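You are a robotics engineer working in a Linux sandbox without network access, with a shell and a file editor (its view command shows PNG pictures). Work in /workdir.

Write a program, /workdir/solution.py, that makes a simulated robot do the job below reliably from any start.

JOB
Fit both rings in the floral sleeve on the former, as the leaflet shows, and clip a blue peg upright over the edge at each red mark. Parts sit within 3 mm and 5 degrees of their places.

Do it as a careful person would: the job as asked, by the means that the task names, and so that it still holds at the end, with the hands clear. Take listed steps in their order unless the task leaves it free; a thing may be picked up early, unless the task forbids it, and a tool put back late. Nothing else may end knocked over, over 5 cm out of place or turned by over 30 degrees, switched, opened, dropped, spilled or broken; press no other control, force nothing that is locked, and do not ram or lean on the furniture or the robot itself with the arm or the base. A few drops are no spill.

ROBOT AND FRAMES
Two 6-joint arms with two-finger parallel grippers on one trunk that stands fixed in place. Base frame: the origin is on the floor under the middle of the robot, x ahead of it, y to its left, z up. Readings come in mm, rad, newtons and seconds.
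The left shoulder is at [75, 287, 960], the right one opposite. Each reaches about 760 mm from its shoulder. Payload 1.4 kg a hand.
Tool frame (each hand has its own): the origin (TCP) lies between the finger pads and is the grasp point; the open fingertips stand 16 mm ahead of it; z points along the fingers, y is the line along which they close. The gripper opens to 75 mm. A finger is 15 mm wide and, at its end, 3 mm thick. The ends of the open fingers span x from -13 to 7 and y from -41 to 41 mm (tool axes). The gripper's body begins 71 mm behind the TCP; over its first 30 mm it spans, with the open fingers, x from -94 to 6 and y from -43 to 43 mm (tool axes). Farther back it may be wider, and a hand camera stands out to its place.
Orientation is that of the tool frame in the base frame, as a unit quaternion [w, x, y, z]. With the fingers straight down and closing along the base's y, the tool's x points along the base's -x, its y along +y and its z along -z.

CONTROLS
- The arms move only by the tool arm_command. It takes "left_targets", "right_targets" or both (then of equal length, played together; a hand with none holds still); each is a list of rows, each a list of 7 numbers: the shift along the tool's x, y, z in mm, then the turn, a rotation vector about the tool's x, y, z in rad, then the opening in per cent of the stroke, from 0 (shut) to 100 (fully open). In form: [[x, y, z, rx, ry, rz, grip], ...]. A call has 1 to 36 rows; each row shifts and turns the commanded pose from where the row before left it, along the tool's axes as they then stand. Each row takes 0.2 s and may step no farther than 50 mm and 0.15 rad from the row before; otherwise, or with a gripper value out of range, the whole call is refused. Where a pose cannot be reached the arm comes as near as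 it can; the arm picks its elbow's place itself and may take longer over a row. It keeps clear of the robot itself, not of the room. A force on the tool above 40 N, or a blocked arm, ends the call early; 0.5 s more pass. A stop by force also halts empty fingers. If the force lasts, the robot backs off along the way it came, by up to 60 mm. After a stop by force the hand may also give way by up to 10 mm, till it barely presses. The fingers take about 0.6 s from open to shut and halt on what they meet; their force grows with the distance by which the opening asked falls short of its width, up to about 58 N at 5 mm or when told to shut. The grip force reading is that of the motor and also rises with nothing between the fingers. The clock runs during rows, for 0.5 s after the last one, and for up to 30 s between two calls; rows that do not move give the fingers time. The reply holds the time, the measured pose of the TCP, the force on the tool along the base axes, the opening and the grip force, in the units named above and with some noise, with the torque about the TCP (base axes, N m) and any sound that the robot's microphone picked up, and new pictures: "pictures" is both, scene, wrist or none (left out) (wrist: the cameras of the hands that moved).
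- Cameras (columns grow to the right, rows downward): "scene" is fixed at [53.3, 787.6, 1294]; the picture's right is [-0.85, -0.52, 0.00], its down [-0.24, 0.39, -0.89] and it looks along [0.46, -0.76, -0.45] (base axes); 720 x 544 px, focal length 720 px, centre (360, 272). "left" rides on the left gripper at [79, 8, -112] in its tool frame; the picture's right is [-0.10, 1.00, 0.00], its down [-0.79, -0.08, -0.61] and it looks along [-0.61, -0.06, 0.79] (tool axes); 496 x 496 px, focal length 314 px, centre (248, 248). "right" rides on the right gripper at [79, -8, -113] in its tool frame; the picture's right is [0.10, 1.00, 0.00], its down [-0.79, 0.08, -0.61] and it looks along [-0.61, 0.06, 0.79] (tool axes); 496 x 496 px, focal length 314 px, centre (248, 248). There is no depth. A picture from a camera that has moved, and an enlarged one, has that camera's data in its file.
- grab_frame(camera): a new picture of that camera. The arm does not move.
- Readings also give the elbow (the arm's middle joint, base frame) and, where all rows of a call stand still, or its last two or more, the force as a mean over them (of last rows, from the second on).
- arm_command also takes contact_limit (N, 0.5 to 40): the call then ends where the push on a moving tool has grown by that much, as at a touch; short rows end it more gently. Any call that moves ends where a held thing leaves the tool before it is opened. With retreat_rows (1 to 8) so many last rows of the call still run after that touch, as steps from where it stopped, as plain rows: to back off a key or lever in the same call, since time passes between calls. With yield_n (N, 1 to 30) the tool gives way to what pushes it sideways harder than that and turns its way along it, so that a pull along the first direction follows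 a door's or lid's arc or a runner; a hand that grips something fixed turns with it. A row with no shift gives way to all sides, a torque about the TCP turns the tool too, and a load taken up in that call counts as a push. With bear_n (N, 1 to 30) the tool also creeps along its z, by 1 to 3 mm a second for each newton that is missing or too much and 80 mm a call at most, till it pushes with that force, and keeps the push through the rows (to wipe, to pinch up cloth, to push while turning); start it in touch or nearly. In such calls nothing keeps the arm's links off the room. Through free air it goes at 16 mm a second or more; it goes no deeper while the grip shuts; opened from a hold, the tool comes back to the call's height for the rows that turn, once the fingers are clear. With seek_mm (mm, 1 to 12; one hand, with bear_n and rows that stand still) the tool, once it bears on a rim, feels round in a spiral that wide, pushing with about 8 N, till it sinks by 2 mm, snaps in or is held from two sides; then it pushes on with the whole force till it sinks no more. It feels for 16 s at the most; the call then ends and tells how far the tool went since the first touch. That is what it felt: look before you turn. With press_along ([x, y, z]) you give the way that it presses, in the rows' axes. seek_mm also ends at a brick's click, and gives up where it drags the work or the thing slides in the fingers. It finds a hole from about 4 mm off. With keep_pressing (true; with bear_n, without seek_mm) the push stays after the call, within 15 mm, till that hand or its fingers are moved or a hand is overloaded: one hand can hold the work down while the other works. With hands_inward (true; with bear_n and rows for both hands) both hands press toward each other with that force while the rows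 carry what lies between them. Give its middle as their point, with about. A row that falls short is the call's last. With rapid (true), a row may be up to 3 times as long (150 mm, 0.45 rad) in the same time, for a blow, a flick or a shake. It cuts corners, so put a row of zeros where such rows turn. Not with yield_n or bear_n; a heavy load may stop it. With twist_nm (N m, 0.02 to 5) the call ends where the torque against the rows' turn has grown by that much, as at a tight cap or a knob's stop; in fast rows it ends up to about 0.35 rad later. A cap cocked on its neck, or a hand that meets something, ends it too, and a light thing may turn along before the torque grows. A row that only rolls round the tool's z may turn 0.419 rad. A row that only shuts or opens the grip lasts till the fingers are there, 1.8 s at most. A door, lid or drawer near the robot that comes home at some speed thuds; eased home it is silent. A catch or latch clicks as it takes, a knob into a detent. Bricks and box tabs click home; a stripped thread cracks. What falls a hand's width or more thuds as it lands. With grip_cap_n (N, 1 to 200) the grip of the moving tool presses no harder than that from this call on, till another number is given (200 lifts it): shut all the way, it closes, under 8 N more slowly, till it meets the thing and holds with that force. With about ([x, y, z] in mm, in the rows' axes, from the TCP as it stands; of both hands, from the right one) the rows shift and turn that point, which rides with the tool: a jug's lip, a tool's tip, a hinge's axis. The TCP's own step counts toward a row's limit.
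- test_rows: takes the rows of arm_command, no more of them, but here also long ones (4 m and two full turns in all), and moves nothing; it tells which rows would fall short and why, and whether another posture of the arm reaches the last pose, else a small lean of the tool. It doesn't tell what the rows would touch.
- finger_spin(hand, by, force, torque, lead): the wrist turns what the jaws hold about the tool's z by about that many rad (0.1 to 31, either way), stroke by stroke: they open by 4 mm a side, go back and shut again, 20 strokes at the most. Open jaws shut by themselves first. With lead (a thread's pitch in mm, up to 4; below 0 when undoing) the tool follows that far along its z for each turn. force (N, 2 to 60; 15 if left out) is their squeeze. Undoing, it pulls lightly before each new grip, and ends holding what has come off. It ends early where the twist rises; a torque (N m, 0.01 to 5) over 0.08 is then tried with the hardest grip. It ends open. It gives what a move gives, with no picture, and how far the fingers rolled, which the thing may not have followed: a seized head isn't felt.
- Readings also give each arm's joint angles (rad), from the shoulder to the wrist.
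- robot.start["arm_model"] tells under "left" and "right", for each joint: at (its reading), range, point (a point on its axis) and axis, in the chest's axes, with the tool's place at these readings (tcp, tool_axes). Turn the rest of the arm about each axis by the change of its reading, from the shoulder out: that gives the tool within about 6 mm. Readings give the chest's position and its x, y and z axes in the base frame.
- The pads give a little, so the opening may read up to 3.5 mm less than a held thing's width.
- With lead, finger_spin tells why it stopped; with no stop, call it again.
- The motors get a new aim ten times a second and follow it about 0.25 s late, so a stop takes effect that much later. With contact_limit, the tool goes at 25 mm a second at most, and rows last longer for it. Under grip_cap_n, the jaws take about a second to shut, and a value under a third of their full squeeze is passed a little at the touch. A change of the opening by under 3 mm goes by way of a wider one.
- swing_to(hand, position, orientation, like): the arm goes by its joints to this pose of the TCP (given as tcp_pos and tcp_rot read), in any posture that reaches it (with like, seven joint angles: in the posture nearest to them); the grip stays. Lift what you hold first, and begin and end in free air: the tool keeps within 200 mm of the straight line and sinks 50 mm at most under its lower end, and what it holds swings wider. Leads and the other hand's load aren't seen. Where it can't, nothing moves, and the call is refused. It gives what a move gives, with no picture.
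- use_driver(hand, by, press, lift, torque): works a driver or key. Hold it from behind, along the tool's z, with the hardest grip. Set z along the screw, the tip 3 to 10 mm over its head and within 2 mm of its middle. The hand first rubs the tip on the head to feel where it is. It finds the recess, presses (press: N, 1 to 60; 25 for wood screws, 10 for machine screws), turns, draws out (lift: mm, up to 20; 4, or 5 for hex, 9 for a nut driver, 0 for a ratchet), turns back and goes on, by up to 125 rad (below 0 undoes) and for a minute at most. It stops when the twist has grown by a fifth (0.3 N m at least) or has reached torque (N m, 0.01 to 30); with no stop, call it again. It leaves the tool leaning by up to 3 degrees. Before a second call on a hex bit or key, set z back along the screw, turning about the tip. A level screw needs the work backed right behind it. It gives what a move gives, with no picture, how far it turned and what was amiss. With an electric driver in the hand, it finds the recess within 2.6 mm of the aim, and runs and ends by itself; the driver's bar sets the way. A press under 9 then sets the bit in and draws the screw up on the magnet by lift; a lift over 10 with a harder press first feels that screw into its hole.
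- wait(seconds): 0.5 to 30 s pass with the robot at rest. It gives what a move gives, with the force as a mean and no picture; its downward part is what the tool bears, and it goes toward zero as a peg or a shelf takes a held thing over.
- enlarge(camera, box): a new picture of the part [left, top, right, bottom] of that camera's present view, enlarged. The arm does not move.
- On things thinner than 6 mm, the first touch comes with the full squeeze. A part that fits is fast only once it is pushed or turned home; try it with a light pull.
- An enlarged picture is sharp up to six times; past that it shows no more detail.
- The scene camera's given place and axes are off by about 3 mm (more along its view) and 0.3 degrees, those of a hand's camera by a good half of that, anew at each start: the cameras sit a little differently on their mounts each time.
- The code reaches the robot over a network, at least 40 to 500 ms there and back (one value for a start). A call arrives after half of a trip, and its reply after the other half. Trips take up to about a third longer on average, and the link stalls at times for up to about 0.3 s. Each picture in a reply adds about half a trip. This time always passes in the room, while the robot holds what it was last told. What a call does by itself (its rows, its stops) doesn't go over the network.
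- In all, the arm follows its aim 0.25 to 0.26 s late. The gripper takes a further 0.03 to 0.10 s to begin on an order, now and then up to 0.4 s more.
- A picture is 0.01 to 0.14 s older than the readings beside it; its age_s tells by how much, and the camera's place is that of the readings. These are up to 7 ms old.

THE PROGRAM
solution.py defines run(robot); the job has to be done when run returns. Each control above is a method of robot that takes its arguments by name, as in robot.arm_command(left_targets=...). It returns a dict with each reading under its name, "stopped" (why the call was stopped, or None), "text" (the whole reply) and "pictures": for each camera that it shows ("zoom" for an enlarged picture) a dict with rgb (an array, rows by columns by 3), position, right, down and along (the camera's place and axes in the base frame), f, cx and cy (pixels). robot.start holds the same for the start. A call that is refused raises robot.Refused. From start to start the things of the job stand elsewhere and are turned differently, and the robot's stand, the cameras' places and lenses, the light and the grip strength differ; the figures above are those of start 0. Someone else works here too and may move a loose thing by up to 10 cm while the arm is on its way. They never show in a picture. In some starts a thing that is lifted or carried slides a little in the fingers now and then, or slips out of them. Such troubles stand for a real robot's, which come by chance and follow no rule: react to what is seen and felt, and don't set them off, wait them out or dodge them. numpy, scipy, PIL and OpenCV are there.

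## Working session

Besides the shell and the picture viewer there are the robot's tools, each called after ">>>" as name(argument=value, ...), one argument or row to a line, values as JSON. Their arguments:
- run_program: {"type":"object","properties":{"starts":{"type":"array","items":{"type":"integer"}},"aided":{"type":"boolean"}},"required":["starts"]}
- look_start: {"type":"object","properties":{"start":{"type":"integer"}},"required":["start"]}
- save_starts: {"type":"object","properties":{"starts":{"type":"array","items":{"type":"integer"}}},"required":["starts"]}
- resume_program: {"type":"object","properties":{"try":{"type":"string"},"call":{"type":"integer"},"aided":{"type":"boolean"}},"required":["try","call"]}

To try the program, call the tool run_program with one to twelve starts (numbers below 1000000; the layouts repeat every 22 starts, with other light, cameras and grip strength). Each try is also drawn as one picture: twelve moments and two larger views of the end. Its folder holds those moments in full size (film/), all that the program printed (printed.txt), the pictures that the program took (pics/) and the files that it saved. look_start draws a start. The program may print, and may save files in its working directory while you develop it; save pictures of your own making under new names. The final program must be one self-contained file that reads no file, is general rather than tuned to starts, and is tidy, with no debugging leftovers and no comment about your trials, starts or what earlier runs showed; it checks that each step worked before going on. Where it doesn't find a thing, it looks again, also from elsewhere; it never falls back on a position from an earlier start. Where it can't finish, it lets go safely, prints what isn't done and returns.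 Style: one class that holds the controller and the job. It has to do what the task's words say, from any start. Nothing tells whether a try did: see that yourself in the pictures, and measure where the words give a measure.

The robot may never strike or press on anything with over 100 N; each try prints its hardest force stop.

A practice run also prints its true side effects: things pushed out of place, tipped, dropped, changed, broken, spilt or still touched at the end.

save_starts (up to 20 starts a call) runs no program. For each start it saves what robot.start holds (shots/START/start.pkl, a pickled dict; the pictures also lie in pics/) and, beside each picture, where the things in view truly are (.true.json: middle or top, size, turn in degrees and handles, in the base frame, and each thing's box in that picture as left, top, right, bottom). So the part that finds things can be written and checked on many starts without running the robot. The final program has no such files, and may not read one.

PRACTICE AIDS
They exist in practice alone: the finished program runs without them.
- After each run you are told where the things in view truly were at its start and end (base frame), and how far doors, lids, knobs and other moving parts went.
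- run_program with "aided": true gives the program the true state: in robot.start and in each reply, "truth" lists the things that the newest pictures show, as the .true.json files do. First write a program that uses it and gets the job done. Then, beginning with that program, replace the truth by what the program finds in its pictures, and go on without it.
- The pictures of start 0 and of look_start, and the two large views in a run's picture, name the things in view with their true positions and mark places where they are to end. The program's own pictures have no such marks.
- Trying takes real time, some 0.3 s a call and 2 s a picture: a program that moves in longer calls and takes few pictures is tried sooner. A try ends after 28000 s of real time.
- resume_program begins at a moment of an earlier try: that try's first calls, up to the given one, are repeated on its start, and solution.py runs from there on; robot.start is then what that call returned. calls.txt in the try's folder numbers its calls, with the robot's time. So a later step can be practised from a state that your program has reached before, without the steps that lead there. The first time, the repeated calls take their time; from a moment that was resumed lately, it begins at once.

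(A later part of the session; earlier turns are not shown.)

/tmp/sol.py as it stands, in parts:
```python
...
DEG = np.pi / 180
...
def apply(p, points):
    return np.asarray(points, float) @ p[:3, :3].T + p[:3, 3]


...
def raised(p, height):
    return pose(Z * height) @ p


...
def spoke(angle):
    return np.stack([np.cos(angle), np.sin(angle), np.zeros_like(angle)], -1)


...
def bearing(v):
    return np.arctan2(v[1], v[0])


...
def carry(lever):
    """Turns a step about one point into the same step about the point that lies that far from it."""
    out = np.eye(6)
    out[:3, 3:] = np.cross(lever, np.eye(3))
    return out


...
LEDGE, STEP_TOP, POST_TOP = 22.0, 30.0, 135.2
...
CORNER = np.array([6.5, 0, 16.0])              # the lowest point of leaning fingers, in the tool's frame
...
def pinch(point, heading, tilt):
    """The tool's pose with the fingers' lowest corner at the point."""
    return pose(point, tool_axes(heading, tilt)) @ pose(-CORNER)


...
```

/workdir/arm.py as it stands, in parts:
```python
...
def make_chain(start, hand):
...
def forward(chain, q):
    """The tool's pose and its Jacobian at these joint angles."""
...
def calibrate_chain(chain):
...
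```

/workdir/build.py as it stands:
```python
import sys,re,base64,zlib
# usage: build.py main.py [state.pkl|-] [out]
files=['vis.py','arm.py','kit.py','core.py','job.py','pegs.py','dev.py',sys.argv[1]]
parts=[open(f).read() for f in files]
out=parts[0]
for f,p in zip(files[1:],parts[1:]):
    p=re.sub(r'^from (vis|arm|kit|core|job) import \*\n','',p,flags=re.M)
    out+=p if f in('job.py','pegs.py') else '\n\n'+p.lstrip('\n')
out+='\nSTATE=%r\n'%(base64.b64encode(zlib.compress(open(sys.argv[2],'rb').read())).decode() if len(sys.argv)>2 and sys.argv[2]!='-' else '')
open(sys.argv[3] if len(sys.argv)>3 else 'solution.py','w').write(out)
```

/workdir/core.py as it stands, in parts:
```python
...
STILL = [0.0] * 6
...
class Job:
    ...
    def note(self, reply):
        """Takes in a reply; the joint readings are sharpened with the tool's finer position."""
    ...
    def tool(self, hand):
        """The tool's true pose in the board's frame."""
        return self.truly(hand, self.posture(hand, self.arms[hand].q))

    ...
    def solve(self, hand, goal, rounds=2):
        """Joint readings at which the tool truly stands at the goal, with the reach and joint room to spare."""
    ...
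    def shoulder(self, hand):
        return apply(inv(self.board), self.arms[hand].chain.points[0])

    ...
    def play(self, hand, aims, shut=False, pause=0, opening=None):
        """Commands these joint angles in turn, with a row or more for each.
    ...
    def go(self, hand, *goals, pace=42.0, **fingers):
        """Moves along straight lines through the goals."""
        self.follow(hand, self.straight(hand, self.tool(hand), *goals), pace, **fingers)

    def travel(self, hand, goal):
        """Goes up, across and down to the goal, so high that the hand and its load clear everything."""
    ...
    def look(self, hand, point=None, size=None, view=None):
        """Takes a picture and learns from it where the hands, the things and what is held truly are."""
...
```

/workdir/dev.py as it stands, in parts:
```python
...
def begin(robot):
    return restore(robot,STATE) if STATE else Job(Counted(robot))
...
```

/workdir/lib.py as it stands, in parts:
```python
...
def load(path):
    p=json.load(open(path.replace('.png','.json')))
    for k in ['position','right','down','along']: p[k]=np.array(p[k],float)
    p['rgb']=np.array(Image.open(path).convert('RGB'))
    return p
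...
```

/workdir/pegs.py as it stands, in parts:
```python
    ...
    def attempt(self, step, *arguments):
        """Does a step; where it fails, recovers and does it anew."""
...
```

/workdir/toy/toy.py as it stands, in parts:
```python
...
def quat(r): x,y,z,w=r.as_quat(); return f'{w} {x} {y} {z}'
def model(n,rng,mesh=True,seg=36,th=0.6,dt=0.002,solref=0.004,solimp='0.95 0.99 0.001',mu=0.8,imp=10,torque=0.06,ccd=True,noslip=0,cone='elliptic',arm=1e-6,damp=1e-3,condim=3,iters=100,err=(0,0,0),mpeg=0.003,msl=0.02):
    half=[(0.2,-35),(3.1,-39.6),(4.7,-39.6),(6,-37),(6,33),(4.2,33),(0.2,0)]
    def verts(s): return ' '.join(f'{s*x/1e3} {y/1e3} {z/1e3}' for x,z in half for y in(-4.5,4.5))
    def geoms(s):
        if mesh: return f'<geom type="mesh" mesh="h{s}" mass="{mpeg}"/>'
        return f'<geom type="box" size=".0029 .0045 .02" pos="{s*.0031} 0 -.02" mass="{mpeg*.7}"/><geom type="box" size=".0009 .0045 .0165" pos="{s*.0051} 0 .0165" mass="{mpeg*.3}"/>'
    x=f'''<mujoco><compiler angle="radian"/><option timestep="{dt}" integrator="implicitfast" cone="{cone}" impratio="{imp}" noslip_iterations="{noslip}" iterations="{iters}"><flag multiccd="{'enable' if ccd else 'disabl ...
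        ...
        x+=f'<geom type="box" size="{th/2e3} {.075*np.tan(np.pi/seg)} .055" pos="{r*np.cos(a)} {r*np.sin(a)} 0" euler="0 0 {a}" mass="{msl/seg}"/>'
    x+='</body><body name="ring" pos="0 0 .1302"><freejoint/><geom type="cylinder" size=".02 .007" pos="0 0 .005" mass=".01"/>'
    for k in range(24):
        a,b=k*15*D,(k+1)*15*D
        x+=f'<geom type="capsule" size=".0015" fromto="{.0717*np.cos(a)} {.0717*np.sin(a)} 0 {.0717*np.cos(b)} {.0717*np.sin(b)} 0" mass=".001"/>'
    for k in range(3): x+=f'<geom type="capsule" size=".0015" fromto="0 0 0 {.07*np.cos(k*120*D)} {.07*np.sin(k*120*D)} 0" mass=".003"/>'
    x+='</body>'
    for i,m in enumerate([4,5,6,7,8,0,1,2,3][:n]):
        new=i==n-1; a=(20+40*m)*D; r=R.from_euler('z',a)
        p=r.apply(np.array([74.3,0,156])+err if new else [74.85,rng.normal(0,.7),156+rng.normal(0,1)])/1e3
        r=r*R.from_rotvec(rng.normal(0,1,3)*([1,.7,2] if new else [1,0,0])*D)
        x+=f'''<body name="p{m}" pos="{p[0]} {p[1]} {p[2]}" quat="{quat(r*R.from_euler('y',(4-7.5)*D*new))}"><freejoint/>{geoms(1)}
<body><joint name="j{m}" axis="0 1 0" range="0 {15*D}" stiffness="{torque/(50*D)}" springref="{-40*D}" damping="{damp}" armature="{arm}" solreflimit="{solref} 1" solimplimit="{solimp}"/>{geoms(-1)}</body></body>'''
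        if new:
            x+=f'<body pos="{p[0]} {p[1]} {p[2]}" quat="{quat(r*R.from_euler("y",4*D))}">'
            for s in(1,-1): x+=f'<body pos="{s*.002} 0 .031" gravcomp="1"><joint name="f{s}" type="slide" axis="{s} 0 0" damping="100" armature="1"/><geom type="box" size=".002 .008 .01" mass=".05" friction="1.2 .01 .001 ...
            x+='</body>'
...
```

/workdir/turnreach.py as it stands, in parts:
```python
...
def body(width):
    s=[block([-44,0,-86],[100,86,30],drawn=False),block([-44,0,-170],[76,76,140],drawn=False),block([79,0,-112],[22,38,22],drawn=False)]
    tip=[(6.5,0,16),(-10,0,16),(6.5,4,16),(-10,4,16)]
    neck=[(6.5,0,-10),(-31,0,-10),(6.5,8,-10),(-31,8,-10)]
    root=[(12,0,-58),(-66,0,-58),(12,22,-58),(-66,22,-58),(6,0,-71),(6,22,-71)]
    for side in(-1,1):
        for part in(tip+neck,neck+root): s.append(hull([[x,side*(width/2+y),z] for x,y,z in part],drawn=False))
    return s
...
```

```bash
cd /workdir/toy && cat a.txt b.txt | cut -c1-170; cat tr2.py; python3 -c "import mujoco; print(mujoco.__version__)"
```

```text
{'dt': 0.001, 'th': 1} start 1.48 3.25 creep 0.078 jump [0.04 0.04 0.08] buzz 1.31 ang 10.5 1 [(0.131, 'sleeve', 'p0', -1.2, 0.05)] 47s
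WARNING: Nan, Inf or huge value in QACC at DOF 19. The simulation is unstable. Time = 0.8660.

WARNING: Nan, Inf or huge value in QACC at DOF 17. The simulation is unstable. Time = 0.4380.

WARNING: Nan, Inf or huge value in QACC at DOF 22. The simulation is unstable. Time = 0.7100.

{'torque': 0.03, 'th': 1} start 1.27 6.93 creep -0.015 jump [0.03 0.05 2.12] buzz 1.69 ang 9.5 18 [(0.008, 'ring', 'p0L', -2.3, 0.18), (0.128, 'ring', 'p0L', -1.5, 0.18),
WARNING: Nan, Inf or huge value in QACC at DOF 12. The simulation is unstable. Time = 0.9260.

WARNING: Nan, Inf or huge value in QACC at DOF 26. The simulation is unstable. Time = 0.8820.

WARNING: Nan, Inf or huge value in QACC at DOF 19. The simulation is unstable. Time = 0.6820.

WARNING: Nan, Inf or huge value in QACC at DOF 22. The simulation is unstable. Time = 0.9640.

WARNING: Nan, Inf or huge value in QACC at DOF 26. The simulation is unstable. Time = 0.4780.

{'arm': 0.0001, 'th': 1} start 1.29 4.17 creep -0.023 jump [4.04 7.5  8.06] buzz 5.77 ang 9.0 16 [(0.134, 'ring', 'p0L', -1.5, 0.2), (0.104, 'ring', 'p0L', -1.5, 0.18), (
WARNING: Nan, Inf or huge value in QACC at DOF 40. The simulation is unstable. Time = 0.2520.

WARNING: Nan, Inf or huge value in QACC at DOF 20. The simulation is unstable. Time = 0.8380.

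{'damp': 0.02, 'th': 1} start 1.3 21.18 creep -0.065 jump [2.4  2.68 4.18] buzz 6.33 ang 8.9 18 [(0.008, 'ring', 'p0L', -2.3, 0.18), (0.054, 'ring', 'p0L', -1.4, 0.18), (
{'mpeg': 0.01, 'th': 1} start 1.36 2.05 creep 0.019 jump [0.56 0.7  1.14] buzz 1.13 ang 10.5 13 [(0.346, 'ring', 'p0L', -1.6, 0.21), (0.27, 'sleeve', 'p0', -1.9, 0.06), (
{'mesh': False, 'th': 1} start 1.44 1.67 creep 0.065 jump [0.03 0.03 0.03] buzz 0.09 ang 10.4 2 [(0.002, 'ring', 'p0L', -1.2, 0.18), (0.002, 'ring', 'p0L', -1.3, 0.19)] 1
{'mesh': False, 'th': 1, 'seg': 24} start 1.43 1.63 creep 0.09 jump [0.03 0.03 0.04] buzz 0.13 ang 10.6 5 [(0.002, 'sleeve', 'p0', -1.4, 0.04), (0.002, 'ring', 'p0L', -1.
{'mesh': False, 'th': 1, 'seg': 48} start 1.43 1.66 creep 0.067 jump [0.02 0.02 0.03] buzz 0.08 ang 10.2 2 [(0.002, 'ring', 'p0L', -1.2, 0.18), (0.002, 'ring', 'p0L', -1.
WARNING: Nan, Inf or huge value in QACC at DOF 43. The simulation is unstable. Time = 0.4760.

WARNING: Nan, Inf or huge value in QACC at DOF 14. The simulation is unstable. Time = 0.4640.

WARNING: Nan, Inf or huge value in QACC at DOF 19. The simulation is unstable. Time = 0.2420.

WARNING: Nan, Inf or huge value in QACC at DOF 33. The simulation is unstable. Time = 0.8380.

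WARNING: Nan, Inf or huge value in QACC at DOF 15. The simulation is unstable. Time = 0.5320.

WARNING: Nan, Inf or huge value in QACC at DOF 43. The simulation is unstable. Time = 0.6820.

WARNING: Nan, Inf or huge value in QACC at DOF 44. The simulation is unstable. Time = 0.6140.

WARNING: Nan, Inf or huge value in QACC at DOF 15. The simulation is unstable. Time = 0.9120.

WARNING: Nan, Inf or huge value in QACC at DOF 27. The simulation is unstable. Time = 0.5600.

WARNING: Nan, Inf or huge value in QACC at DOF 34. The simulation is unstable. Time = 0.9100.

WARNING: Nan, Inf or huge value in QACC at DOF 15. The simulation is unstable. Time = 0.4780.

WARNING: Nan, Inf or huge value in QACC at DOF 18. The simulation is unstable. Time = 0.5780.

WARNING: Nan, Inf or huge value in QACC at DOF 19. The simulation is unstable. Time = 0.5660.

WARNING: Nan, Inf or huge value in QACC at DOF 15. The simulation is unstable. Time = 0.6220.

WARNING: Nan, Inf or huge value in QACC at DOF 33. The simulation is unstable. Time = 0.5220.

WARNING: Nan, Inf or huge value in QACC at DOF 19. The simulation is unstable. Time = 0.7780.

{'mesh': False, 'th': 1, 'arm': 2e-06, 'damp': 0.001} start 1.41 12.22 creep 0.06 jump [ 5.3   8.25 10.31] buzz 0.29 ang 6.8 135 [(0.018, 'sleeve', 'p5', -5.4, 0.01), (0.
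{'mesh': False, 'th': 1, 'n': 9} start 1.47 1.53 creep 0.097 jump [0.06 0.06 0.06] buzz 0.16 ang 11.1 0 [] 13s
{'mesh': False, 'th': 1, 'torque': 0.15} start 1.58 10.43 creep 0.228 jump [0.08 0.09 0.63] buzz 0.23 ang 9.8 31 [(0.016, 'sleeve', 'p8', -2.0, -0.0), (0.006, 'sleeve', '
{'mesh': False, 'th': 1, 'noslip': 3} start 1.45 1.66 creep 0.055 jump [-0.    0.01  0.02] buzz 0.09 ang 10.4 2 [(0.002, 'ring', 'p0L', -1.2, 0.18), (0.002, 'ring', 'p0L'
from sc import *
base=dict(solimp='0.99 0.999 0.001',arm=2e-6,damp=1e-3,mesh=False,th=1)
seeds=[s for s in range(70) if one((s,base))[1]>1]
for seed in seeds[:3]:
    n=6; rng=np.random.default_rng(seed); err=rng.normal(0,.8,3); m=model(n,rng,err=err,**base); d=mujoco.MjData(m)
    print('seed',seed,err)
    marks=[4,5,6,7,8,0,1,2,3][:n]
    for k in marks: d.joint(f'j{k}').qpos=(15 if k==marks[-1] else 11)*D
    for s in(1,-1): d.joint(f'f{s}').qpos=.0033
    d.qpos[2]+=1.5e-3
    def nm(g):
        b=m.geom_bodyid[g]; return (m.body(b).name or (m.body(m.body_parentid[b]).name or 'pad')+'L').replace('sleeve','S').replace('ring','R').replace('padL','F')
    dt=m.opt.timestep; m.opt.timestep=dt/6; mujoco.mj_step(m,d,int(.08/m.opt.timestep)); m.opt.timestep=dt
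    mujoco.mj_step(m,d,int(.1/dt)); rows=[]; f=np.zeros(6); first=None
    for i in range(180):
        d.ctrl[:]=min((6+i*dt*125),28)/2e3; mujoco.mj_step(m,d); F={}
        for c in range(d.ncon):
            k=nm(d.contact.geom1[c])+'-'+nm(d.contact.geom2[c])
            if 'p0' in k: mujoco.mj_contactForce(m,d,c,f); F[k]=F.get(k,0)+f[0]
        v=np.array([d.joint(f'j{k}').qvel[0] for k in marks])
        if first is None and abs(v).max()>12: first=i
        rows.append(f"{i} z{(d.body('sleeve').xpos[2]-.077)*1e3:.1f} a{d.joint('j0').qpos[0]/D:.1f} {v.round().astype(int)} "+' '.join(f'{k}:{x:.0f}' for k,x in F.items()))
    print('\n'.join(rows[max(first-11,0):first+5]))
3.10.0
```

```bash
cd /workdir && cat > ks.py <<'E'
from arm import *
import pickle,glob
np.set_printoptions(precision=3,suppress=True,linewidth=200)
for run in ['038_start3','038_start0','035_start11']:
    n=run.split('start')[1]
    st=pickle.load(open(f'shots/{n}/start.pkl','rb'))
    S=np.loadtxt(f'runs/{run}/sends.txt')
    for h,hand in enumerate(('left','right')):
        ch=calibrate_chain(make_chain(st,hand)); s=S[S[:,1]==h]
        d=s[:,4:10]-s[:,10:16]
        t=np.array([forward(ch,r[10:16])[1].T@np.r_[r[16:19]/1000,r[19:22]] for r in s])
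        print(run,hand,'K',np.array([np.polyfit(d[:,k],t[:,k],1)[0] for k in range(6)]),'corr',np.array([np.corrcoef(d[:,k],t[:,k])[0,1] for k in range(6)]),'Fstd',s[:,16:19].std(0),'max',np.linalg.norm(s[:,16:19],axis=1).max().round(1))
print(ch.limits,ch.lengths,ch.wrist)
E
python3 ks.py; sed -n 1,60p dry.py
```

```text
038_start3 left K [ -3.784   3.379 -32.307  15.729   4.933  -3.208] corr [-0.047  0.073 -0.578  0.312  0.273 -0.252] Fstd [1.561 1.416 0.933] max 5.7
038_start3 right K [ -5.2     0.205 -30.61   19.382  -0.759  -2.074] corr [-0.047  0.006 -0.58   0.464 -0.038 -0.193] Fstd [1.427 0.978 0.987] max 6.9
038_start0 left K [-26.015  -5.038 -29.74   18.9     4.66   -2.558] corr [-0.17  -0.126 -0.547  0.377  0.201 -0.152] Fstd [1.893 1.036 0.825] max 5.7
038_start0 right K [-54.865  -6.922 -27.261  23.715   0.733  -2.293] corr [-0.423 -0.176 -0.441  0.402  0.044 -0.186] Fstd [2.05  1.438 0.94 ] max 6.1
035_start11 left K [-27.517  -7.474 -16.697   4.908   5.784  -5.848] corr [-0.217 -0.17  -0.352  0.121  0.17  -0.328] Fstd [2.215 1.114 1.027] max 6.1
035_start11 right K [-14.063  -6.949 -12.285   4.329   0.49   -0.225] corr [-0.155 -0.225 -0.328  0.143  0.057 -0.103] Fstd [2.071 1.213 0.738] max 6.7
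[[-2.583  3.019]
 [-1.536  2.059]
 [ 0.035  3.054]
 [-1.536  1.536]
 [ 0.035  3.107]
 [-2.059  2.059]] [np.float64(264.0084847121394), np.float64(252.21262854980114), np.float64(73.9506789051144), np.float64(20.006249023742576)] [ -44.057   -0.087 -166.263]
from replay import *
S=load_solution(); from sol import *
import pickle
S.FRICTION*=0
LAY=[(634,40),(684,40),(634,-10),(634,-60),(684,-60),(534,-110),(584,-110),(684,-110)]
class Dry(Job):
    checks=True
    def __init__(s,lay,err=(0,0,0)):
        st=pickle.load(open('/workdir/shots/4/start.pkl','rb'))
        Job.__init__(s,Rec(start=st,count=0,Refused=KeyboardInterrupt)); s.board=pose([lay[0]+err[0],lay[1]+err[1],752+err[2]]); s.t=0; s.looks=0; s.next_width=6
    def survey(s):
        s.furnish(); s.world['sleeve']=thing(sleeve_solids(),pose(SLEEVE_REST))
        for h,y,hd in (('left',330,0),('right',-300,10)):
            s.swing(h,inverse(s.arms[h].chain,pose([330, y, BOARD_HEIGHT + 280], tool_axes(hd * DEG, 15 * DEG)))[0])
            s.learn(h,s.tool(h),np.zeros(3),doubt(1,1))
        s.go('left', s.vantage('left', np.array([-40, 0, 40.0]), 0, 480))
    def debug(s,*a):
        if a[0] not in ('peg error','lower','placed','peg placed','seated','grip'): print(f'[{s.t:.0f}]',*[round(float(x),1) if isinstance(x,(float,np.floating)) else x for x in a])
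    def debug_settled(s,*a): pass
    def debug_sunk(s,*a): pass
    def send(s,hand,rows,**o): s.play(hand,[s.arms[hand].q])
    def play(s,hand,aims,shut=False,pause=0,opening=None):
        w=s.grabbed(hand) if shut else None
        if shut: s.arms[hand].grip=0
        if opening: s.arms[hand].grip=opening/.75
        a=s.arms[hand]; n=0
        for q in aims:
            e=offset(forward(a.chain,q)[0],forward(a.chain,a.q)[0]); n+=max(1,np.ceil(np.linalg.norm(e[3:])/0.148)); a.play=np.clip(a.play+(q-a.q)/PLAY,-1,1); a.q=a.aim=q
        s.t+=0.2*n+0.9; s.robot.count+=1
        s.readings[hand+'_grip_width']=a.grip*.75 or w or s.grabbed(hand)
    def grabbed(s,hand):
        a=s.arms[hand]
        if a.held is not None: return s.width(hand)
        c=apply(s.tool(hand),CORNER)
        if np.hypot(*c[:2])<50: return 17.4
        d={n:gap(thing([block(c,(1,1,1))],np.eye(4)),i) for n,i in s.world.items() if isinstance(n,int)}
        if d and min(d.values())<6: return 6.0
        return 38.6 if hand=='right' else (1.8 if c[2]<50 else 0.6)
    def swing(s,hand,q): s.arms[hand].q=s.arms[hand].aim=q
    def look(s,hand,*a,**k):
        s.looks+=1; s.t+=1.2
        for i in list(s.world.values())+[x.load for x in s.arms.values() if x.load]: i.seen,i.share=300,1.0
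        return Rec(good=True)
    def confirm(s,hand,name,*a):
        p=s.world[name].pose; s.world[name].pose=pose(Z*HOME[name],yaw=yaw_of(p)); Job.confirm(s,hand,name,*a)
    def find_turn(s,hand):
        for n in('former','sleeve','spoked',*s.clipped.values()): s.world[n]=moved(s.world[n],pose(yaw=s.turning)@s.world[n].pose)
        s.turning=0
if __name__=='__main__':
  for lay in [LAY[int(k)] for k in sys.argv[1]]:
    print('=========',lay); j=Dry(lay); t0=time.process_time()
    j.run()
    print('time',j.t,'looks',j.looks,'calls',j.robot.count,'cpu',time.process_time()-t0)
```

```bash
cd /workdir/toy && python3 - <<'E'
s=open('toy.py').read()
s=s.replace("mpeg=0.003,msl=0.02):","mpeg=0.003,msl=0.02,order=(4,5,6,7,8,0,1,2,3),lean=4,hub=.01,rr=.0717,pinch=21,rseg=24,ref=40,fl=0):")
s=s.replace("enumerate([4,5,6,7,8,0,1,2,3][:n])","enumerate(order[:n])").replace("(4-7.5)*D*new","(lean-7.5)*D*new").replace('R.from_euler("y",4*D)','R.from_euler("y",lean*D)')
s=s.replace("np.array([74.3,0,156])+err","np.array([74.3+(lean-4)*D*26,0,156])+err")
s=s.replace("""x+='</body><body name="ring" pos="0 0 .1302"><freejoint/><geom type="cylinder" size=".02 .007" pos="0 0 .005" mass=".01"/>'""","""x+=f'</body><body name="ring" pos="0 0 .1302"><freejoint/><geom type="cylinder" size=".02 .007" pos="0 0 .005" mass="{hub}"/>'""")
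s=s.replace(".0717*np","rr*np").replace("for k in range(24):\n        a,b=k*15*D,(k+1)*15*D","for k in range(rseg):\n        a,b=k*360/rseg*D,(k+1)*360/rseg*D")
s=s.replace('0 .031" gravcomp','0 {(pinch+10)/1e3}" gravcomp').replace('{torque/(50*D)}" springref="{-40*D}"','{torque/((ref+10)*D)}" springref="{-ref*D}" frictionloss="{fl}"')
open('toy.py','w').write(s)
E
cat > sd.py <<'E'
from toy import *
from multiprocessing import Pool
mujoco.set_mju_user_warning(lambda s:None)
np.set_printoptions(precision=1,suppress=True,linewidth=200)
def one(a):
    seed,o=a; o=dict(o); n,speed,lift,bias,sig,press=o.pop('n',6),o.pop('speed',125),o.pop('lift',1.0),o.pop('bias',(0,0,0)),o.pop('sig',.7),o.pop('press',None)
    rng=np.random.default_rng(seed); m=model(n,rng,err=rng.normal(0,sig,3)+bias,**o); d=mujoco.MjData(m)
    marks=o.get('order',[4,5,6,7,8,0,1,2,3])[:n]
    for k in marks: d.joint(f'j{k}').qpos=(15 if k==marks[-1] else 11.5)*D
    for s in(1,-1): d.joint(f'f{s}').qpos=.0033
    d.qpos[2]+=lift/1e3; d.ctrl[:]=.0028
    z=lambda:np.array([d.body(b).xpos[2]*1e3 for b in ['sleeve']+[f'p{k}' for k in marks]])
    ang=lambda:np.array([d.joint(f'j{k}').qpos[0]/D for k in marks])
    dt=m.opt.timestep; damp=m.dof_damping.copy()
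    for k in marks: m.dof_damping[m.joint(f'j{k}').dofadr]=0.02
    m.opt.timestep=dt/4; mujoco.mj_step(m,d,int(.06/m.opt.timestep)); m.opt.timestep=dt; m.dof_damping[:]=damp
    mujoco.mj_step(m,d,int(.1/dt)); za=z(); mujoco.mj_step(m,d,int(.1/dt)); z0=z(); t0=d.time; a0=ang()
    rel=lambda:np.array([(d.body(f'p{k}').xpos-d.body('sleeve').xpos)@d.body('sleeve').xmat.reshape(3,3)[:,2]*1e3 for k in marks]); r0=rel()
    early=z0[0]-77-lift>.7 or t0<.25
    for i in range(int((4/speed+.6)/dt)):
        d.ctrl[:]=min((6+i*dt*speed),28)/2e3; mujoco.mj_step(m,d)
        if d.time<t0: return early,20,0,r0*0,a0*0
        if i*dt>4/speed+.06 and max(abs(d.joint(f'j{k}').qvel[0]) for k in marks)<.3: break
    return early,(z()-z0)[0],(z0-za)[0]*10,rel()-r0,ang()-a0
if __name__=='__main__':
    base=dict(solimp='0.99 0.999 0.001',arm=2e-6,damp=1e-3,mesh=False,th=1); base.update(eval(sys.argv[3]) if len(sys.argv)>3 else {})
    with Pool(2) as p:
        for o in eval(sys.argv[1]):
            t=time.time(); R_=p.map(one,[(s,{**base,**o}) for s in range(int(sys.argv[2]))]); r=[x for x in R_ if not x[0]]
            J=np.array([x[1] for x in r])
            print(o,'early',len(R_)-len(r),'jumps',(J>1).sum(),'/',len(r),np.sort(J)[-5:],'creep %.3f'%np.median([x[2] for x in r]),'dang',np.median([x[4] for x in r],0),f'{time.time()-t:.0f}s',flush=True)
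            if len(sys.argv)>4:
                for x in r:
                    if x[1]>1: print('   %.1f'%x[1],x[3])
E
python3 sd.py "[dict(),dict(torque=.11),dict(torque=.11,arm=2e-5,damp=3e-3),dict(torque=.11,arm=1e-5,dt=.001)]" 60 "{}" v
```

```text
{} early 0 jumps 1 / 60 [-0.  -0.  -0.   0.   2.1] creep 0.080 dang [ 0.2  0.1  0.  -0.1 -0.2 -3. ] 6s
   2.1 [ 7.5  7.1  9.  42.2  5.7  2.5]
{'torque': 0.11} early 0 jumps 0 / 60 [0. 0. 0. 0. 0.] creep 0.177 dang [ 0.3  0.2  0.  -0.1 -0.2 -2. ] 5s
{'torque': 0.11, 'arm': 2e-05, 'damp': 0.003} early 0 jumps 0 / 60 [0. 0. 0. 0. 0.] creep 0.179 dang [ 0.3  0.2  0.  -0.1 -0.2 -2. ] 4s
{'torque': 0.11, 'arm': 1e-05, 'dt': 0.001} early 0 jumps 0 / 60 [-0.  0.  0.  0.  0.] creep 0.180 dang [ 0.3  0.2  0.  -0.1 -0.2 -2. ] 8s
```

```bash
cd /workdir && cat > jp.py <<'E'
import glob,re,os,sys,numpy as np
np.set_printoptions(precision=1,suppress=True,linewidth=200)
def parse(l):
    s=np.array(eval(re.search(r'sleeve (\[[^]]*\])',l)[1])); r=np.array(re.search(r'ring \[([^]]*)\]',l)[1].split(),float)
    return s,r,{int(a):float(b) for a,b in re.findall(r' (\d):([+-][0-9.]+)',l)}
for d in sorted(glob.glob('runs/'+(sys.argv[1] if len(sys.argv)>1 else '0[2-9]*'))):
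    if not os.path.exists(d+'/log.txt'): continue
    L=open(d+'/log.txt').read().split('\n'); last=None; step=''; lev=''
    for i,l in enumerate(L):
        if '#####' in l: step=l.split('#####')[1].strip().replace('clip_peg ','')[:9]
        if 'LEVERS' in l: lev=l.split('LEVERS')[1].split('|')[0]
        if 'TRUE sleeve [' in l:
            c=parse(l)
            if last and c[0][2]-last[0][2]>1.5:
                ks=[k for k in c[2] if k in last[2]]; dz=np.array([c[2][k]-last[2][k] for k in ks]); a=np.radians(20+40*np.array(ks))
                A=np.r_[np.c_[np.ones(len(ks)),np.cos(a),np.sin(a)],[[1,0,0]]]; b=np.r_[dz,c[0][2]-last[0][2]]; x=np.linalg.lstsq(A,b,rcond=None)[0]
                nl=next((m.split('LEVERS')[1].split('|')[0] for m in L[i:i+3] if 'LEVERS' in m),''); h=[m.split('HEARD')[1][:12] for m in L[i-1:i+2] if 'HEARD' in m]
                print(d[5:],step,'z0',last[0][2]-829,'sl',c[0]-last[0],'ring',c[1]-last[1],dict(zip(ks,dz.astype(int).tolist())),'res',b-A@x,h,lev,'>',nl)
            last=c
E
python3 jp.py
```

```text
026_start1 turn_form z0 0.0 sl [ 4. -2.  2.] ring [ 5. -3.  3.] {} res [0.] []  > 
026_start1 right 3 z0 3.0 sl [ 0. -6. 14.] ring [-1.  0. -1.] {0: 12, 1: 5, 2: 4, 3: 7, 4: 16, 5: 20, 6: 23, 7: 22, 8: 18} res [ 1.2 -0.7 -0.5 -0.8  2.  -0.3 -0.7 -0.6  0.5 -0.1] []  > 
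030_start0 right 0 z0 1.0 sl [1. 0. 7.] ring [1. 2. 2.] {0: -18, 4: 8, 5: 6, 6: 5, 7: 5, 8: 5} res [-9.6  2.2 -3.8 -4.2  0.7  7.7  7. ] []  > 
033_start0 left 5 z0 0.0 sl [0. 1. 2.] ring [1. 0. 1.] {4: -2, 5: -18} res [-0.  0.  0.] []  > 
033_start0 left 2 z0 5.0 sl [-1. -1.  6.] ring [ 0.  1. -1.] {0: 3, 1: 4, 2: 8, 4: 8, 5: 11, 6: 12, 7: 7, 8: 5} res [-0.8 -0.   2.3 -2.1  0.3  2.3 -0.5 -0.2 -1.2] []  > 
033_start0 right 3 z0 11.0 sl [ 2. -3.  3.] ring [0. 0. 0.] {0: 8, 1: 2, 2: 0, 3: -21, 4: 10, 5: 4, 6: 5, 7: 10, 8: 10} res [  1.8   1.6   4.1 -15.7  12.5   1.1  -3.4  -1.4  -0.5  -0.1] []  > 
033_start1 right 0 z0 1.0 sl [ 0. -2.  5.] ring [1. 0. 1.] {0: -16, 4: 6, 5: 4, 6: 3, 7: 2, 8: 3} res [-8.1  1.7 -3.1 -3.2  0.1  6.7  5.9] []  > 
033_start11 EXP -5 0 z0 5.0 sl [0. 0. 2.] ring [0. 0. 0.] {0: 1, 1: 2, 3: 3, 4: 2, 5: 2, 6: 2, 7: 2, 8: 0} res [-0.2  0.3  0.4 -0.6 -0.3  0.3  0.8 -1.   0.2] []  > 
033_start14 turn_form z0 0.0 sl [ 4. -6.  5.] ring [ 7. -8.  5.] {4: 8} res [0. 0.] []  > 
033_start3 right 1 z0 1.0 sl [-1. -1.  4.] ring [0. 0. 0.] {0: 2, 1: -22, 4: 5, 5: 5, 6: 4, 7: 3, 8: 2} res [  8.4 -11.4   4.3  -1.3  -4.4  -2.9   1.9   5.3] []  > 
033_start3 EXP -3 -2 z0 6.0 sl [ 1. -2.  2.] ring [0. 0. 0.] {0: 7, 1: 2, 2: 1, 3: 0, 4: 1, 5: 2, 6: 4, 7: 5, 8: 5} res [ 2.2 -1.  -0.1 -0.1  0.6  0.2  0.2 -0.3 -0.7 -0.9] []  > 
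033_start3 EXP -5 0 z0 8.0 sl [-1. -2.  5.] ring [0. 0. 0.] {0: 3, 1: 1, 2: 9, 3: -2, 4: 7, 5: 8, 6: 13, 7: 8, 8: 6} res [-1.  -1.2  6.9 -5.7  0.7 -0.7  3.3 -0.9 -0.6 -0.8] []  > 
035_start0 EXP 6 z0 4.0 sl [ 1. -1.  2.] ring [-1.  1. -1.] {0: 4, 1: 2, 2: 1, 3: 0, 4: -1, 5: 0, 6: 1, 7: 3, 8: 4} res [ 0.2 -0.6  0.   0.3 -0.2  0.1 -0.4  0.   0.1  0.4] []  > 
035_start11 EXP 10 z0 6.0 sl [ 3. -1. 10.] ring [0. 0. 0.] {0: 13, 1: 13, 2: 10, 3: 9, 4: 9, 5: 9, 6: 11, 7: 15, 8: 14} res [-0.8  0.9 -0.1  0.3  0.6 -0.5 -0.5  1.7 -0.2 -1.3] []  > 
035_start2 EXP 13 z0 5.0 sl [ 1. -2.  2.] ring [0. 0. 0.] {0: 3, 1: 2, 2: 1, 3: 0, 4: 2, 5: 3, 6: 5, 7: 5, 8: 4} res [-0.   0.5  0.4 -0.6  0.4 -0.2  0.6  0.1 -0.4 -0.7] []  > 
035_start3 right 0 z0 1.0 sl [-1. -1.  8.] ring [0. 1. 2.] {0: 8, 4: 10, 5: 7, 6: 4, 7: 3, 8: 6} res [-0.3  0.   0.3 -0.1 -0.5  0.8 -0.3] []  > 
035_start9 right 0 z0 1.0 sl [-1. -1.  4.] ring [-1.  0.  1.] {0: 4, 4: 5, 5: 4, 6: 3, 7: 2, 8: 3} res [ 0.1 -0.1  0.1  0.2 -0.4  0.2 -0.2] []  > 
035_start9 right 1 z0 6.0 sl [-5. -5. 17.] ring [ 1.  0. -1.] {0: 3, 1: 14, 4: 30, 5: 27, 6: 19, 7: 9, 8: 1} res [-1.2  2.3 -1.6  0.1  1.4  0.9 -1.8 -0.1] []  > 
036_start13 right 0 z0 1.0 sl [ 0. -1.  4.] ring [0. 1. 1.] {0: 3, 4: 5, 5: 4, 6: 2, 7: 2, 8: 3} res [-0.5  0.   0.3 -0.5 -0.   0.6  0.1] []  > 
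036_start13 right 1 z0 5.0 sl [-4. -4. 14.] ring [-1.  0.  0.] {0: 5, 1: 12, 4: 23, 5: 20, 6: 13, 7: 5, 8: 3} res [-0.3  0.5 -1.   0.5  0.7 -0.8 -0.   0.3] []  > 
036_start3 right 0 z0 1.0 sl [0. 0. 5.] ring [1. 1. 2.] {0: 5, 4: 6, 5: 4, 6: 4, 7: 4, 8: 4} res [-0.1  0.4 -0.6  0.1  0.3 -0.1 -0.1] []  > 
036_start9 right 7 z0 0.0 sl [1. 0. 2.] ring [0. 0. 1.] {4: 3, 5: 4, 6: 4, 7: 3} res [-0.  0.  0. -0.  0.] []  > 
038_start0 right 0 z0 1.0 sl [-1. -2.  4.] ring [ 0. -1.  1.] {0: 3, 4: 4, 5: 2, 6: 1, 7: 1, 8: 2} res [-0.5 -0.  -0.3 -0.1  0.1  0.1  0.7] []  6:9.6 7:10.6 8:11.2  >  0:11.6 6:9.8 7:10.0 8:9.8 
038_start10 EXP 8 z0 4.0 sl [-2.  0.  8.] ring [-1.  2.  1.] {0: 6, 4: 16, 5: 7, 6: 5, 7: 3, 8: 4} res [-0.7  2.2 -2.3  0.3  0.7  0.9 -1.2] []  6:9.2 7:9.4 8:11.0  >  0:9.3 6:9.5 7:8.9 8:8.9 
038_start13 right 0 z0 1.0 sl [0. 1. 4.] ring [-1.  2.  1.] {0: 3, 4: 5, 5: 4, 6: 3, 7: 2, 8: 3} res [-0.3  0.   0.   0.  -0.4  0.5  0.1] []  6:10.9 7:10.8 8:11.8  >  0:11.9 6:11.0 7:10.5 8:10.7 
038_start17 EXP 9 z0 4.0 sl [ 0. -1.  3.] ring [0. 1. 0.] {0: 3, 4: 5, 5: 3, 6: 1, 7: 0, 8: 1} res [ 0.2  0.   0.2  0.1 -0.2  0.1 -0.4] []  4:10.1 6:8.5 7:9.7 8:10.2  >  0:10.4 4:9.5 6:8.5 7:9.4 8:9.2 
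038_start3 EXP 4 z0 3.0 sl [-1. -1.  8.] ring [0. 2. 1.] {0: 7, 4: 11, 5: 7, 6: 4, 7: 3, 8: 4} res [-0.1  0.2 -0.2 -0.1  0.2  0.  -0.1] []  6:9.0 7:10.3 8:11.1  >  0:9.6 6:9.1 7:9.9 8:9.4 
038_start5 EXP 8 z0 3.0 sl [-1. -2.  5.] ring [0. 0. 0.] {0: 6, 4: 6, 5: 3, 6: 1, 7: 1, 8: 3} res [ 0.1  0.1  0.  -0.  -0.   0.  -0.2] []  6:9.2 7:9.7 8:10.5  >  0:10.5 6:8.9 7:9.2 8:9.2 
038_start9 EXP 0 z0 1.0 sl [-1. -1. 10.] ring [0. 3. 2.] {0: 9, 4: 15, 5: 10, 6: 6, 7: 5, 8: 5} res [ 0.2  0.5 -0.3 -0.3  0.7 -0.3 -0.6] []  6:8.7 7:10.3 8:11.7  >  0:9.2 6:8.7 7:9.8 8:9.3 
```

```bash
cd /workdir && cat > mh.py <<'E'
def run(robot):
    j=begin(robot); j.attempt(j.survey)
    hand='right'; arm=j.arms[hand]
    p=80*spoke(225*DEG)+Z*(LEDGE-1.2)
    goal=pinch(p,bearing(p-j.shoulder(hand)),48*DEG)
    arm.grip=0
    j.travel(hand,raised(goal,30)); j.look(hand); j.go(hand,goal,pace=8)
    def show(tag):
        r=j.readings; t=forward(arm.chain,arm.q)[1].T@np.r_[np.array(r[hand+'_contact_force'])/1000,r[hand+'_ft_torque']]
        print(tag,r['time_s'],r['stopped'],'F',r[hand+'_contact_force'],'dq',((arm.aim-arm.q)*1e3).round(),'moved',((arm.q-q0)*1e3).round(),'tau',t.round(2),'tip',(apply(j.tool(hand),CORNER)-p).round(1),'cmd',(arm.commanded[:3,3]-forward(arm.chain,arm.q)[0][:3,3]).round())
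    q0=j.solve(hand,goal)[0]; T,J=forward(arm.chain,q0); Jz=(carry(T[:3,:3]@CORNER)@J)[2]/1000; print(Jz)
    show('0')
    try:
        for F in (1,2,4,6,8,10,13,16):
            j.play(hand,np.linspace(arm.aim,q0-F*Jz/np.array([80,80,80,30,10,10]),4)[1:],pause=3); show(F)
            if abs(j.readings[hand+'_contact_force'][2])>20: break
    except Trouble as t: print(t)
    j.play(hand,np.linspace(arm.aim,q0,6)[1:],pause=2); show('back')
    d=(arm.commanded[:3,:3].T@-Z).round(3).tolist()
    for F in (8,15):
        r=j.note(j.robot.arm_command(right_targets=[STILL+[0]]*25,bear_n=F,press_along=d)); show(f'bear{F}'); print(r['text'][:1500] if F==8 else '')
E
python3 build.py mh.py
```

```text
(no output)
```

>>> run_program(
  starts=[5],
  aided=true,
)

```text
start 5: the program ran to its end; ended at 54 s after 24 calls; force stops 0; side effects: pg board is still touched; pg former is still touched; picture: runs/042_start5/film.png
truly, at the start (base frame, mm): plain ring middle [529.0, 285.0, 767.0], turned -90.0 degrees; floral sleeve middle [634.0, 130.0, 807.0], turned -90.0 degrees; spoked ring middle [629.0, -300.0, 773.0], turned -90.0 degrees; blue peg middle [462.0, -196.0, 806.0], turned 0.0 degrees; blue peg middle [462.0, -227.0, 806.0], turned 0.0 degrees; blue peg middle [462.0, -258.0, 806.0], turned 0.0 degrees; blue peg middle [462.0, -289.0, 806.0], turned 0.0 degrees; blue peg middle [462.0, -320.0, 806.0], turned 0.0 degrees; blue peg middle [462.0, -351.0, 806.0], turned 0.0 degrees; blue peg middle [462.0, -382.0, 806.0], turned 0.0 degrees; blue peg middle [462.0, -413.0, 806.0], turned 0.0 degrees; blue peg middle [462.0, -444.0, 806.0], turned 0.0 degrees; blue peg lever middle [454.0, -444.0, 803.0], turned to 9.7 degrees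 (shut 0.0, open 15.0); blue peg lever middle [454.0, -413.0, 803.0], turned to 9.7 degrees (shut 0.0, open 15.0); blue peg lever middle [454.0, -382.0, 803.0], turned to 9.7 degrees (shut 0.0, open 15.0); blue peg lever middle [454.0, -196.0, 803.0], turned to 9.7 degrees (shut 0.0, open 15.0)
truly, at the end (base frame, mm): plain ring middle [529.0, 285.0, 767.0], turned -90.0 degrees; floral sleeve middle [634.0, 130.0, 807.0], turned -90.0 degrees; spoked ring middle [629.0, -300.0, 773.0], turned -90.0 degrees; blue peg middle [462.0, -196.0, 806.0], turned -3.0 degrees; blue peg middle [462.0, -227.0, 806.0], turned -1.0 degrees; blue peg middle [462.0, -258.0, 806.0], turned -2.0 degrees; blue peg middle [462.0, -289.0, 806.0], turned -1.0 degrees; blue peg middle [462.0, -320.0, 806.0], turned 0.0 degrees; blue peg middle [462.0, -351.0, 806.0], turned -3.0 degrees; blue peg middle [462.0, -382.0, 806.0], turned -3.0 degrees; blue peg middle [462.0, -413.0, 806.0], turned 3.0 degrees; blue peg middle [462.0, -444.0, 806.0], turned 1.0 degrees; pegging board middle [579.0, -60.0, 766.0], turned -90.0 degrees; shade former middle [634.0, -60.0, 820.0], turned -90.0 degrees; blue peg lever middle [454.0, -196.0, 803.0], turned to 9.6 degrees (shut 0.0, open 15.0); blue peg lever middle [454.0, -227.0, 803.0], turned to 9.6 degrees (shut 0.0, open 15.0)
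truly, parts that move: blue peg lever turns from 0 (shut) to 15 (open) degrees: 9.7 at the start, 9.7 to 9.7 on the way, 9.7 at the end; blue peg lever turns from 0 (shut) to 15 (open) degrees: 9.7 at the start, 9.7 to 9.7 on the way, 9.7 at the end; blue peg lever turns from 0 (shut) to 15 (open) degrees: 9.7 at the start, 9.7 to 9.7 on the way, 9.7 at the end; blue peg lever turns from 0 (shut) to 15 (open) degrees: 9.7 at the start, 9.5 to 9.7 on the way, 9.6 at the end; blue peg lever turns from 0 (shut) to 15 (open) degrees: 9.7 at the start, 9.7 to 9.7 on the way, 9.7 at the end; blue peg lever turns from 0 (shut) to 15 (open) degrees: 9.7 at the start, 9.7 to 9.7 on the way, 9.7 at the end; blue peg lever turns from 0 (shut) to 15 (open) degrees: 9.7 at the start, 9.7 to 9.7 on the way, 9.7 at the end; blue peg lever turns from 0 (shut) to 15 (open) degrees: 9.7 at the start, 9.7 to 9.7 on the way, 9.7 at the end
 [-2. 27. 10. 38. -2. -1.] moved [  2.  -0.   7. -17.  -2.   2.] tau [ 0.1  -1.36 -0.9  -0.4  -0.04  0.03] tip [0.1 2.3 0.1] cmd [-15.  -6. -23.]
6 30.8 None F [-0.8, 0.2, 5.0] dq [-1. 37. 17. 61.  1. -0.] moved [  1.   3.   9. -28.  -6.   2.] tau [ 0.25 -2.49 -1.45 -0.63 -0.04  0.01] tip [ 0.9  3.  -0.3] cmd [-23.  -9. -34.]
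8 33.0 None F [-1.5, 0.7, 6.4] dq [-1. 49. 26. 74. -1.  0.] moved [  1.   4.   9. -30.  -6.   3.] tau [ 0.64 -3.19 -1.8  -0.8  -0.15  0.05] tip [ 0.9  3.1 -0.9] cmd [-31. -12. -44.]
10 35.2 None F [-0.7, 0.3, 9.7] dq [-2. 60. 34. 90. -3.  1.] moved [  2.   7.   9. -36.  -5.   2.] tau [ 0.31 -4.21 -2.32 -0.61 -0.04 -0.05] tip [ 1.4  3.5 -1.3] cmd [-39. -16. -54.]
13 37.5 None F [1.6, 0.2, 14.4] dq [ -1.  79.  47. 106.  -3.   1.] moved [  1.   8.  10. -36.  -8.   4.] tau [-0.3  -6.42 -4.06 -1.13  0.22 -0.07] tip [ 0.8  3.7 -2.2] cmd [-52. -20. -68.]
16 39.7 None F [2.1, 1.4, 15.8] dq [ -2.  97.  60. 122.  -4.   2.] moved [  2.  10.  10. -36. -10.   4.] tau [ 0.24 -7.05 -4.61 -1.26  0.07 -0.07] tip [ 0.3  3.9 -3.2] cmd [-64. -25. -81.]
back 42.2 None F [-0.2, -0.3, -0.1] dq [ 1. -3. -4. 28.  6. -1.] moved [ -1.   3.   4. -28.  -6.   1.] tau [-0.11  0.06  0.09  0.03  0.03 -0.01] tip [2.9 3.4 1.5] cmd [-3. -2. -2.]
bear8 48.2 None F [-6.8, -1.8, 8.7] dq [ 0. -8. -3. 35.  5. -1.] moved [ -0.   8.   3. -35.  -5.   1.] tau [ 0.25 -2.69  0.24  0.67  0.08 -0.  ] tip [ 3.4  3.5 -0.2] cmd [-3. -2.  0.]
time_s: 48.2
left_tcp_pos: [361.4, 91.7, 1036.4]
left_tcp_rot: [0.246, 0.279, 0.925, -0.073]
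left_contact_force: [-1.3, 1.4, -0.7]
left_mean force: [-0.41, 0.45, -0.25]
left_ft_torque: [0.03, 0.02, -0.03]
left_grip_width: 74.7
left_finger_force: 0.0
left_joint angles: [0.609, 0.065, 0.0, 1.573, 0.986, 1.585, 0.019]
left_elbow: [91.0, 278.7, 1224.0]
right_tcp_pos: [576.3, -112.5, 794.0]
right_tcp_rot: [0.429, -0.17, 0.886, 0.044]
right_contact_force: [-6.8, -1.8, 8.7]
right_mean force: [-4.61, -1.35, 7.78]
right_ft_torque: [-0.29, 0.7, -0.09]
right_grip_width: 0.0
right_finger_force: 40.7
right_joint angles: [0.37, 0.771, 0.0, 1.778, -0.297, 1.63, -0.038]
right_elbow: [249.8, -226.5, 1149.9]
right joints allow a turn about the tool's z of: [2.094, -1.92]
chest position: [-0.1, 0.3, 960.0]
chest axes: [[1.0, 0.0, 0.0003], [0.0, 1.0, 0.0], [-0.0003, 0.0, 1.0]]
bear15 54.2 None F [-12.1, -3.5, 15.1] dq [  0. -12.  -2.  36.   5.  -1.] moved [ -0.  12.   2. -36.  -5.   1.] tau [ 0.34 -4.91  0.24  0.92  0.11  0.04] tip [ 3.5  3.6 -1.2] cmd [-4. -2.  1.]
```

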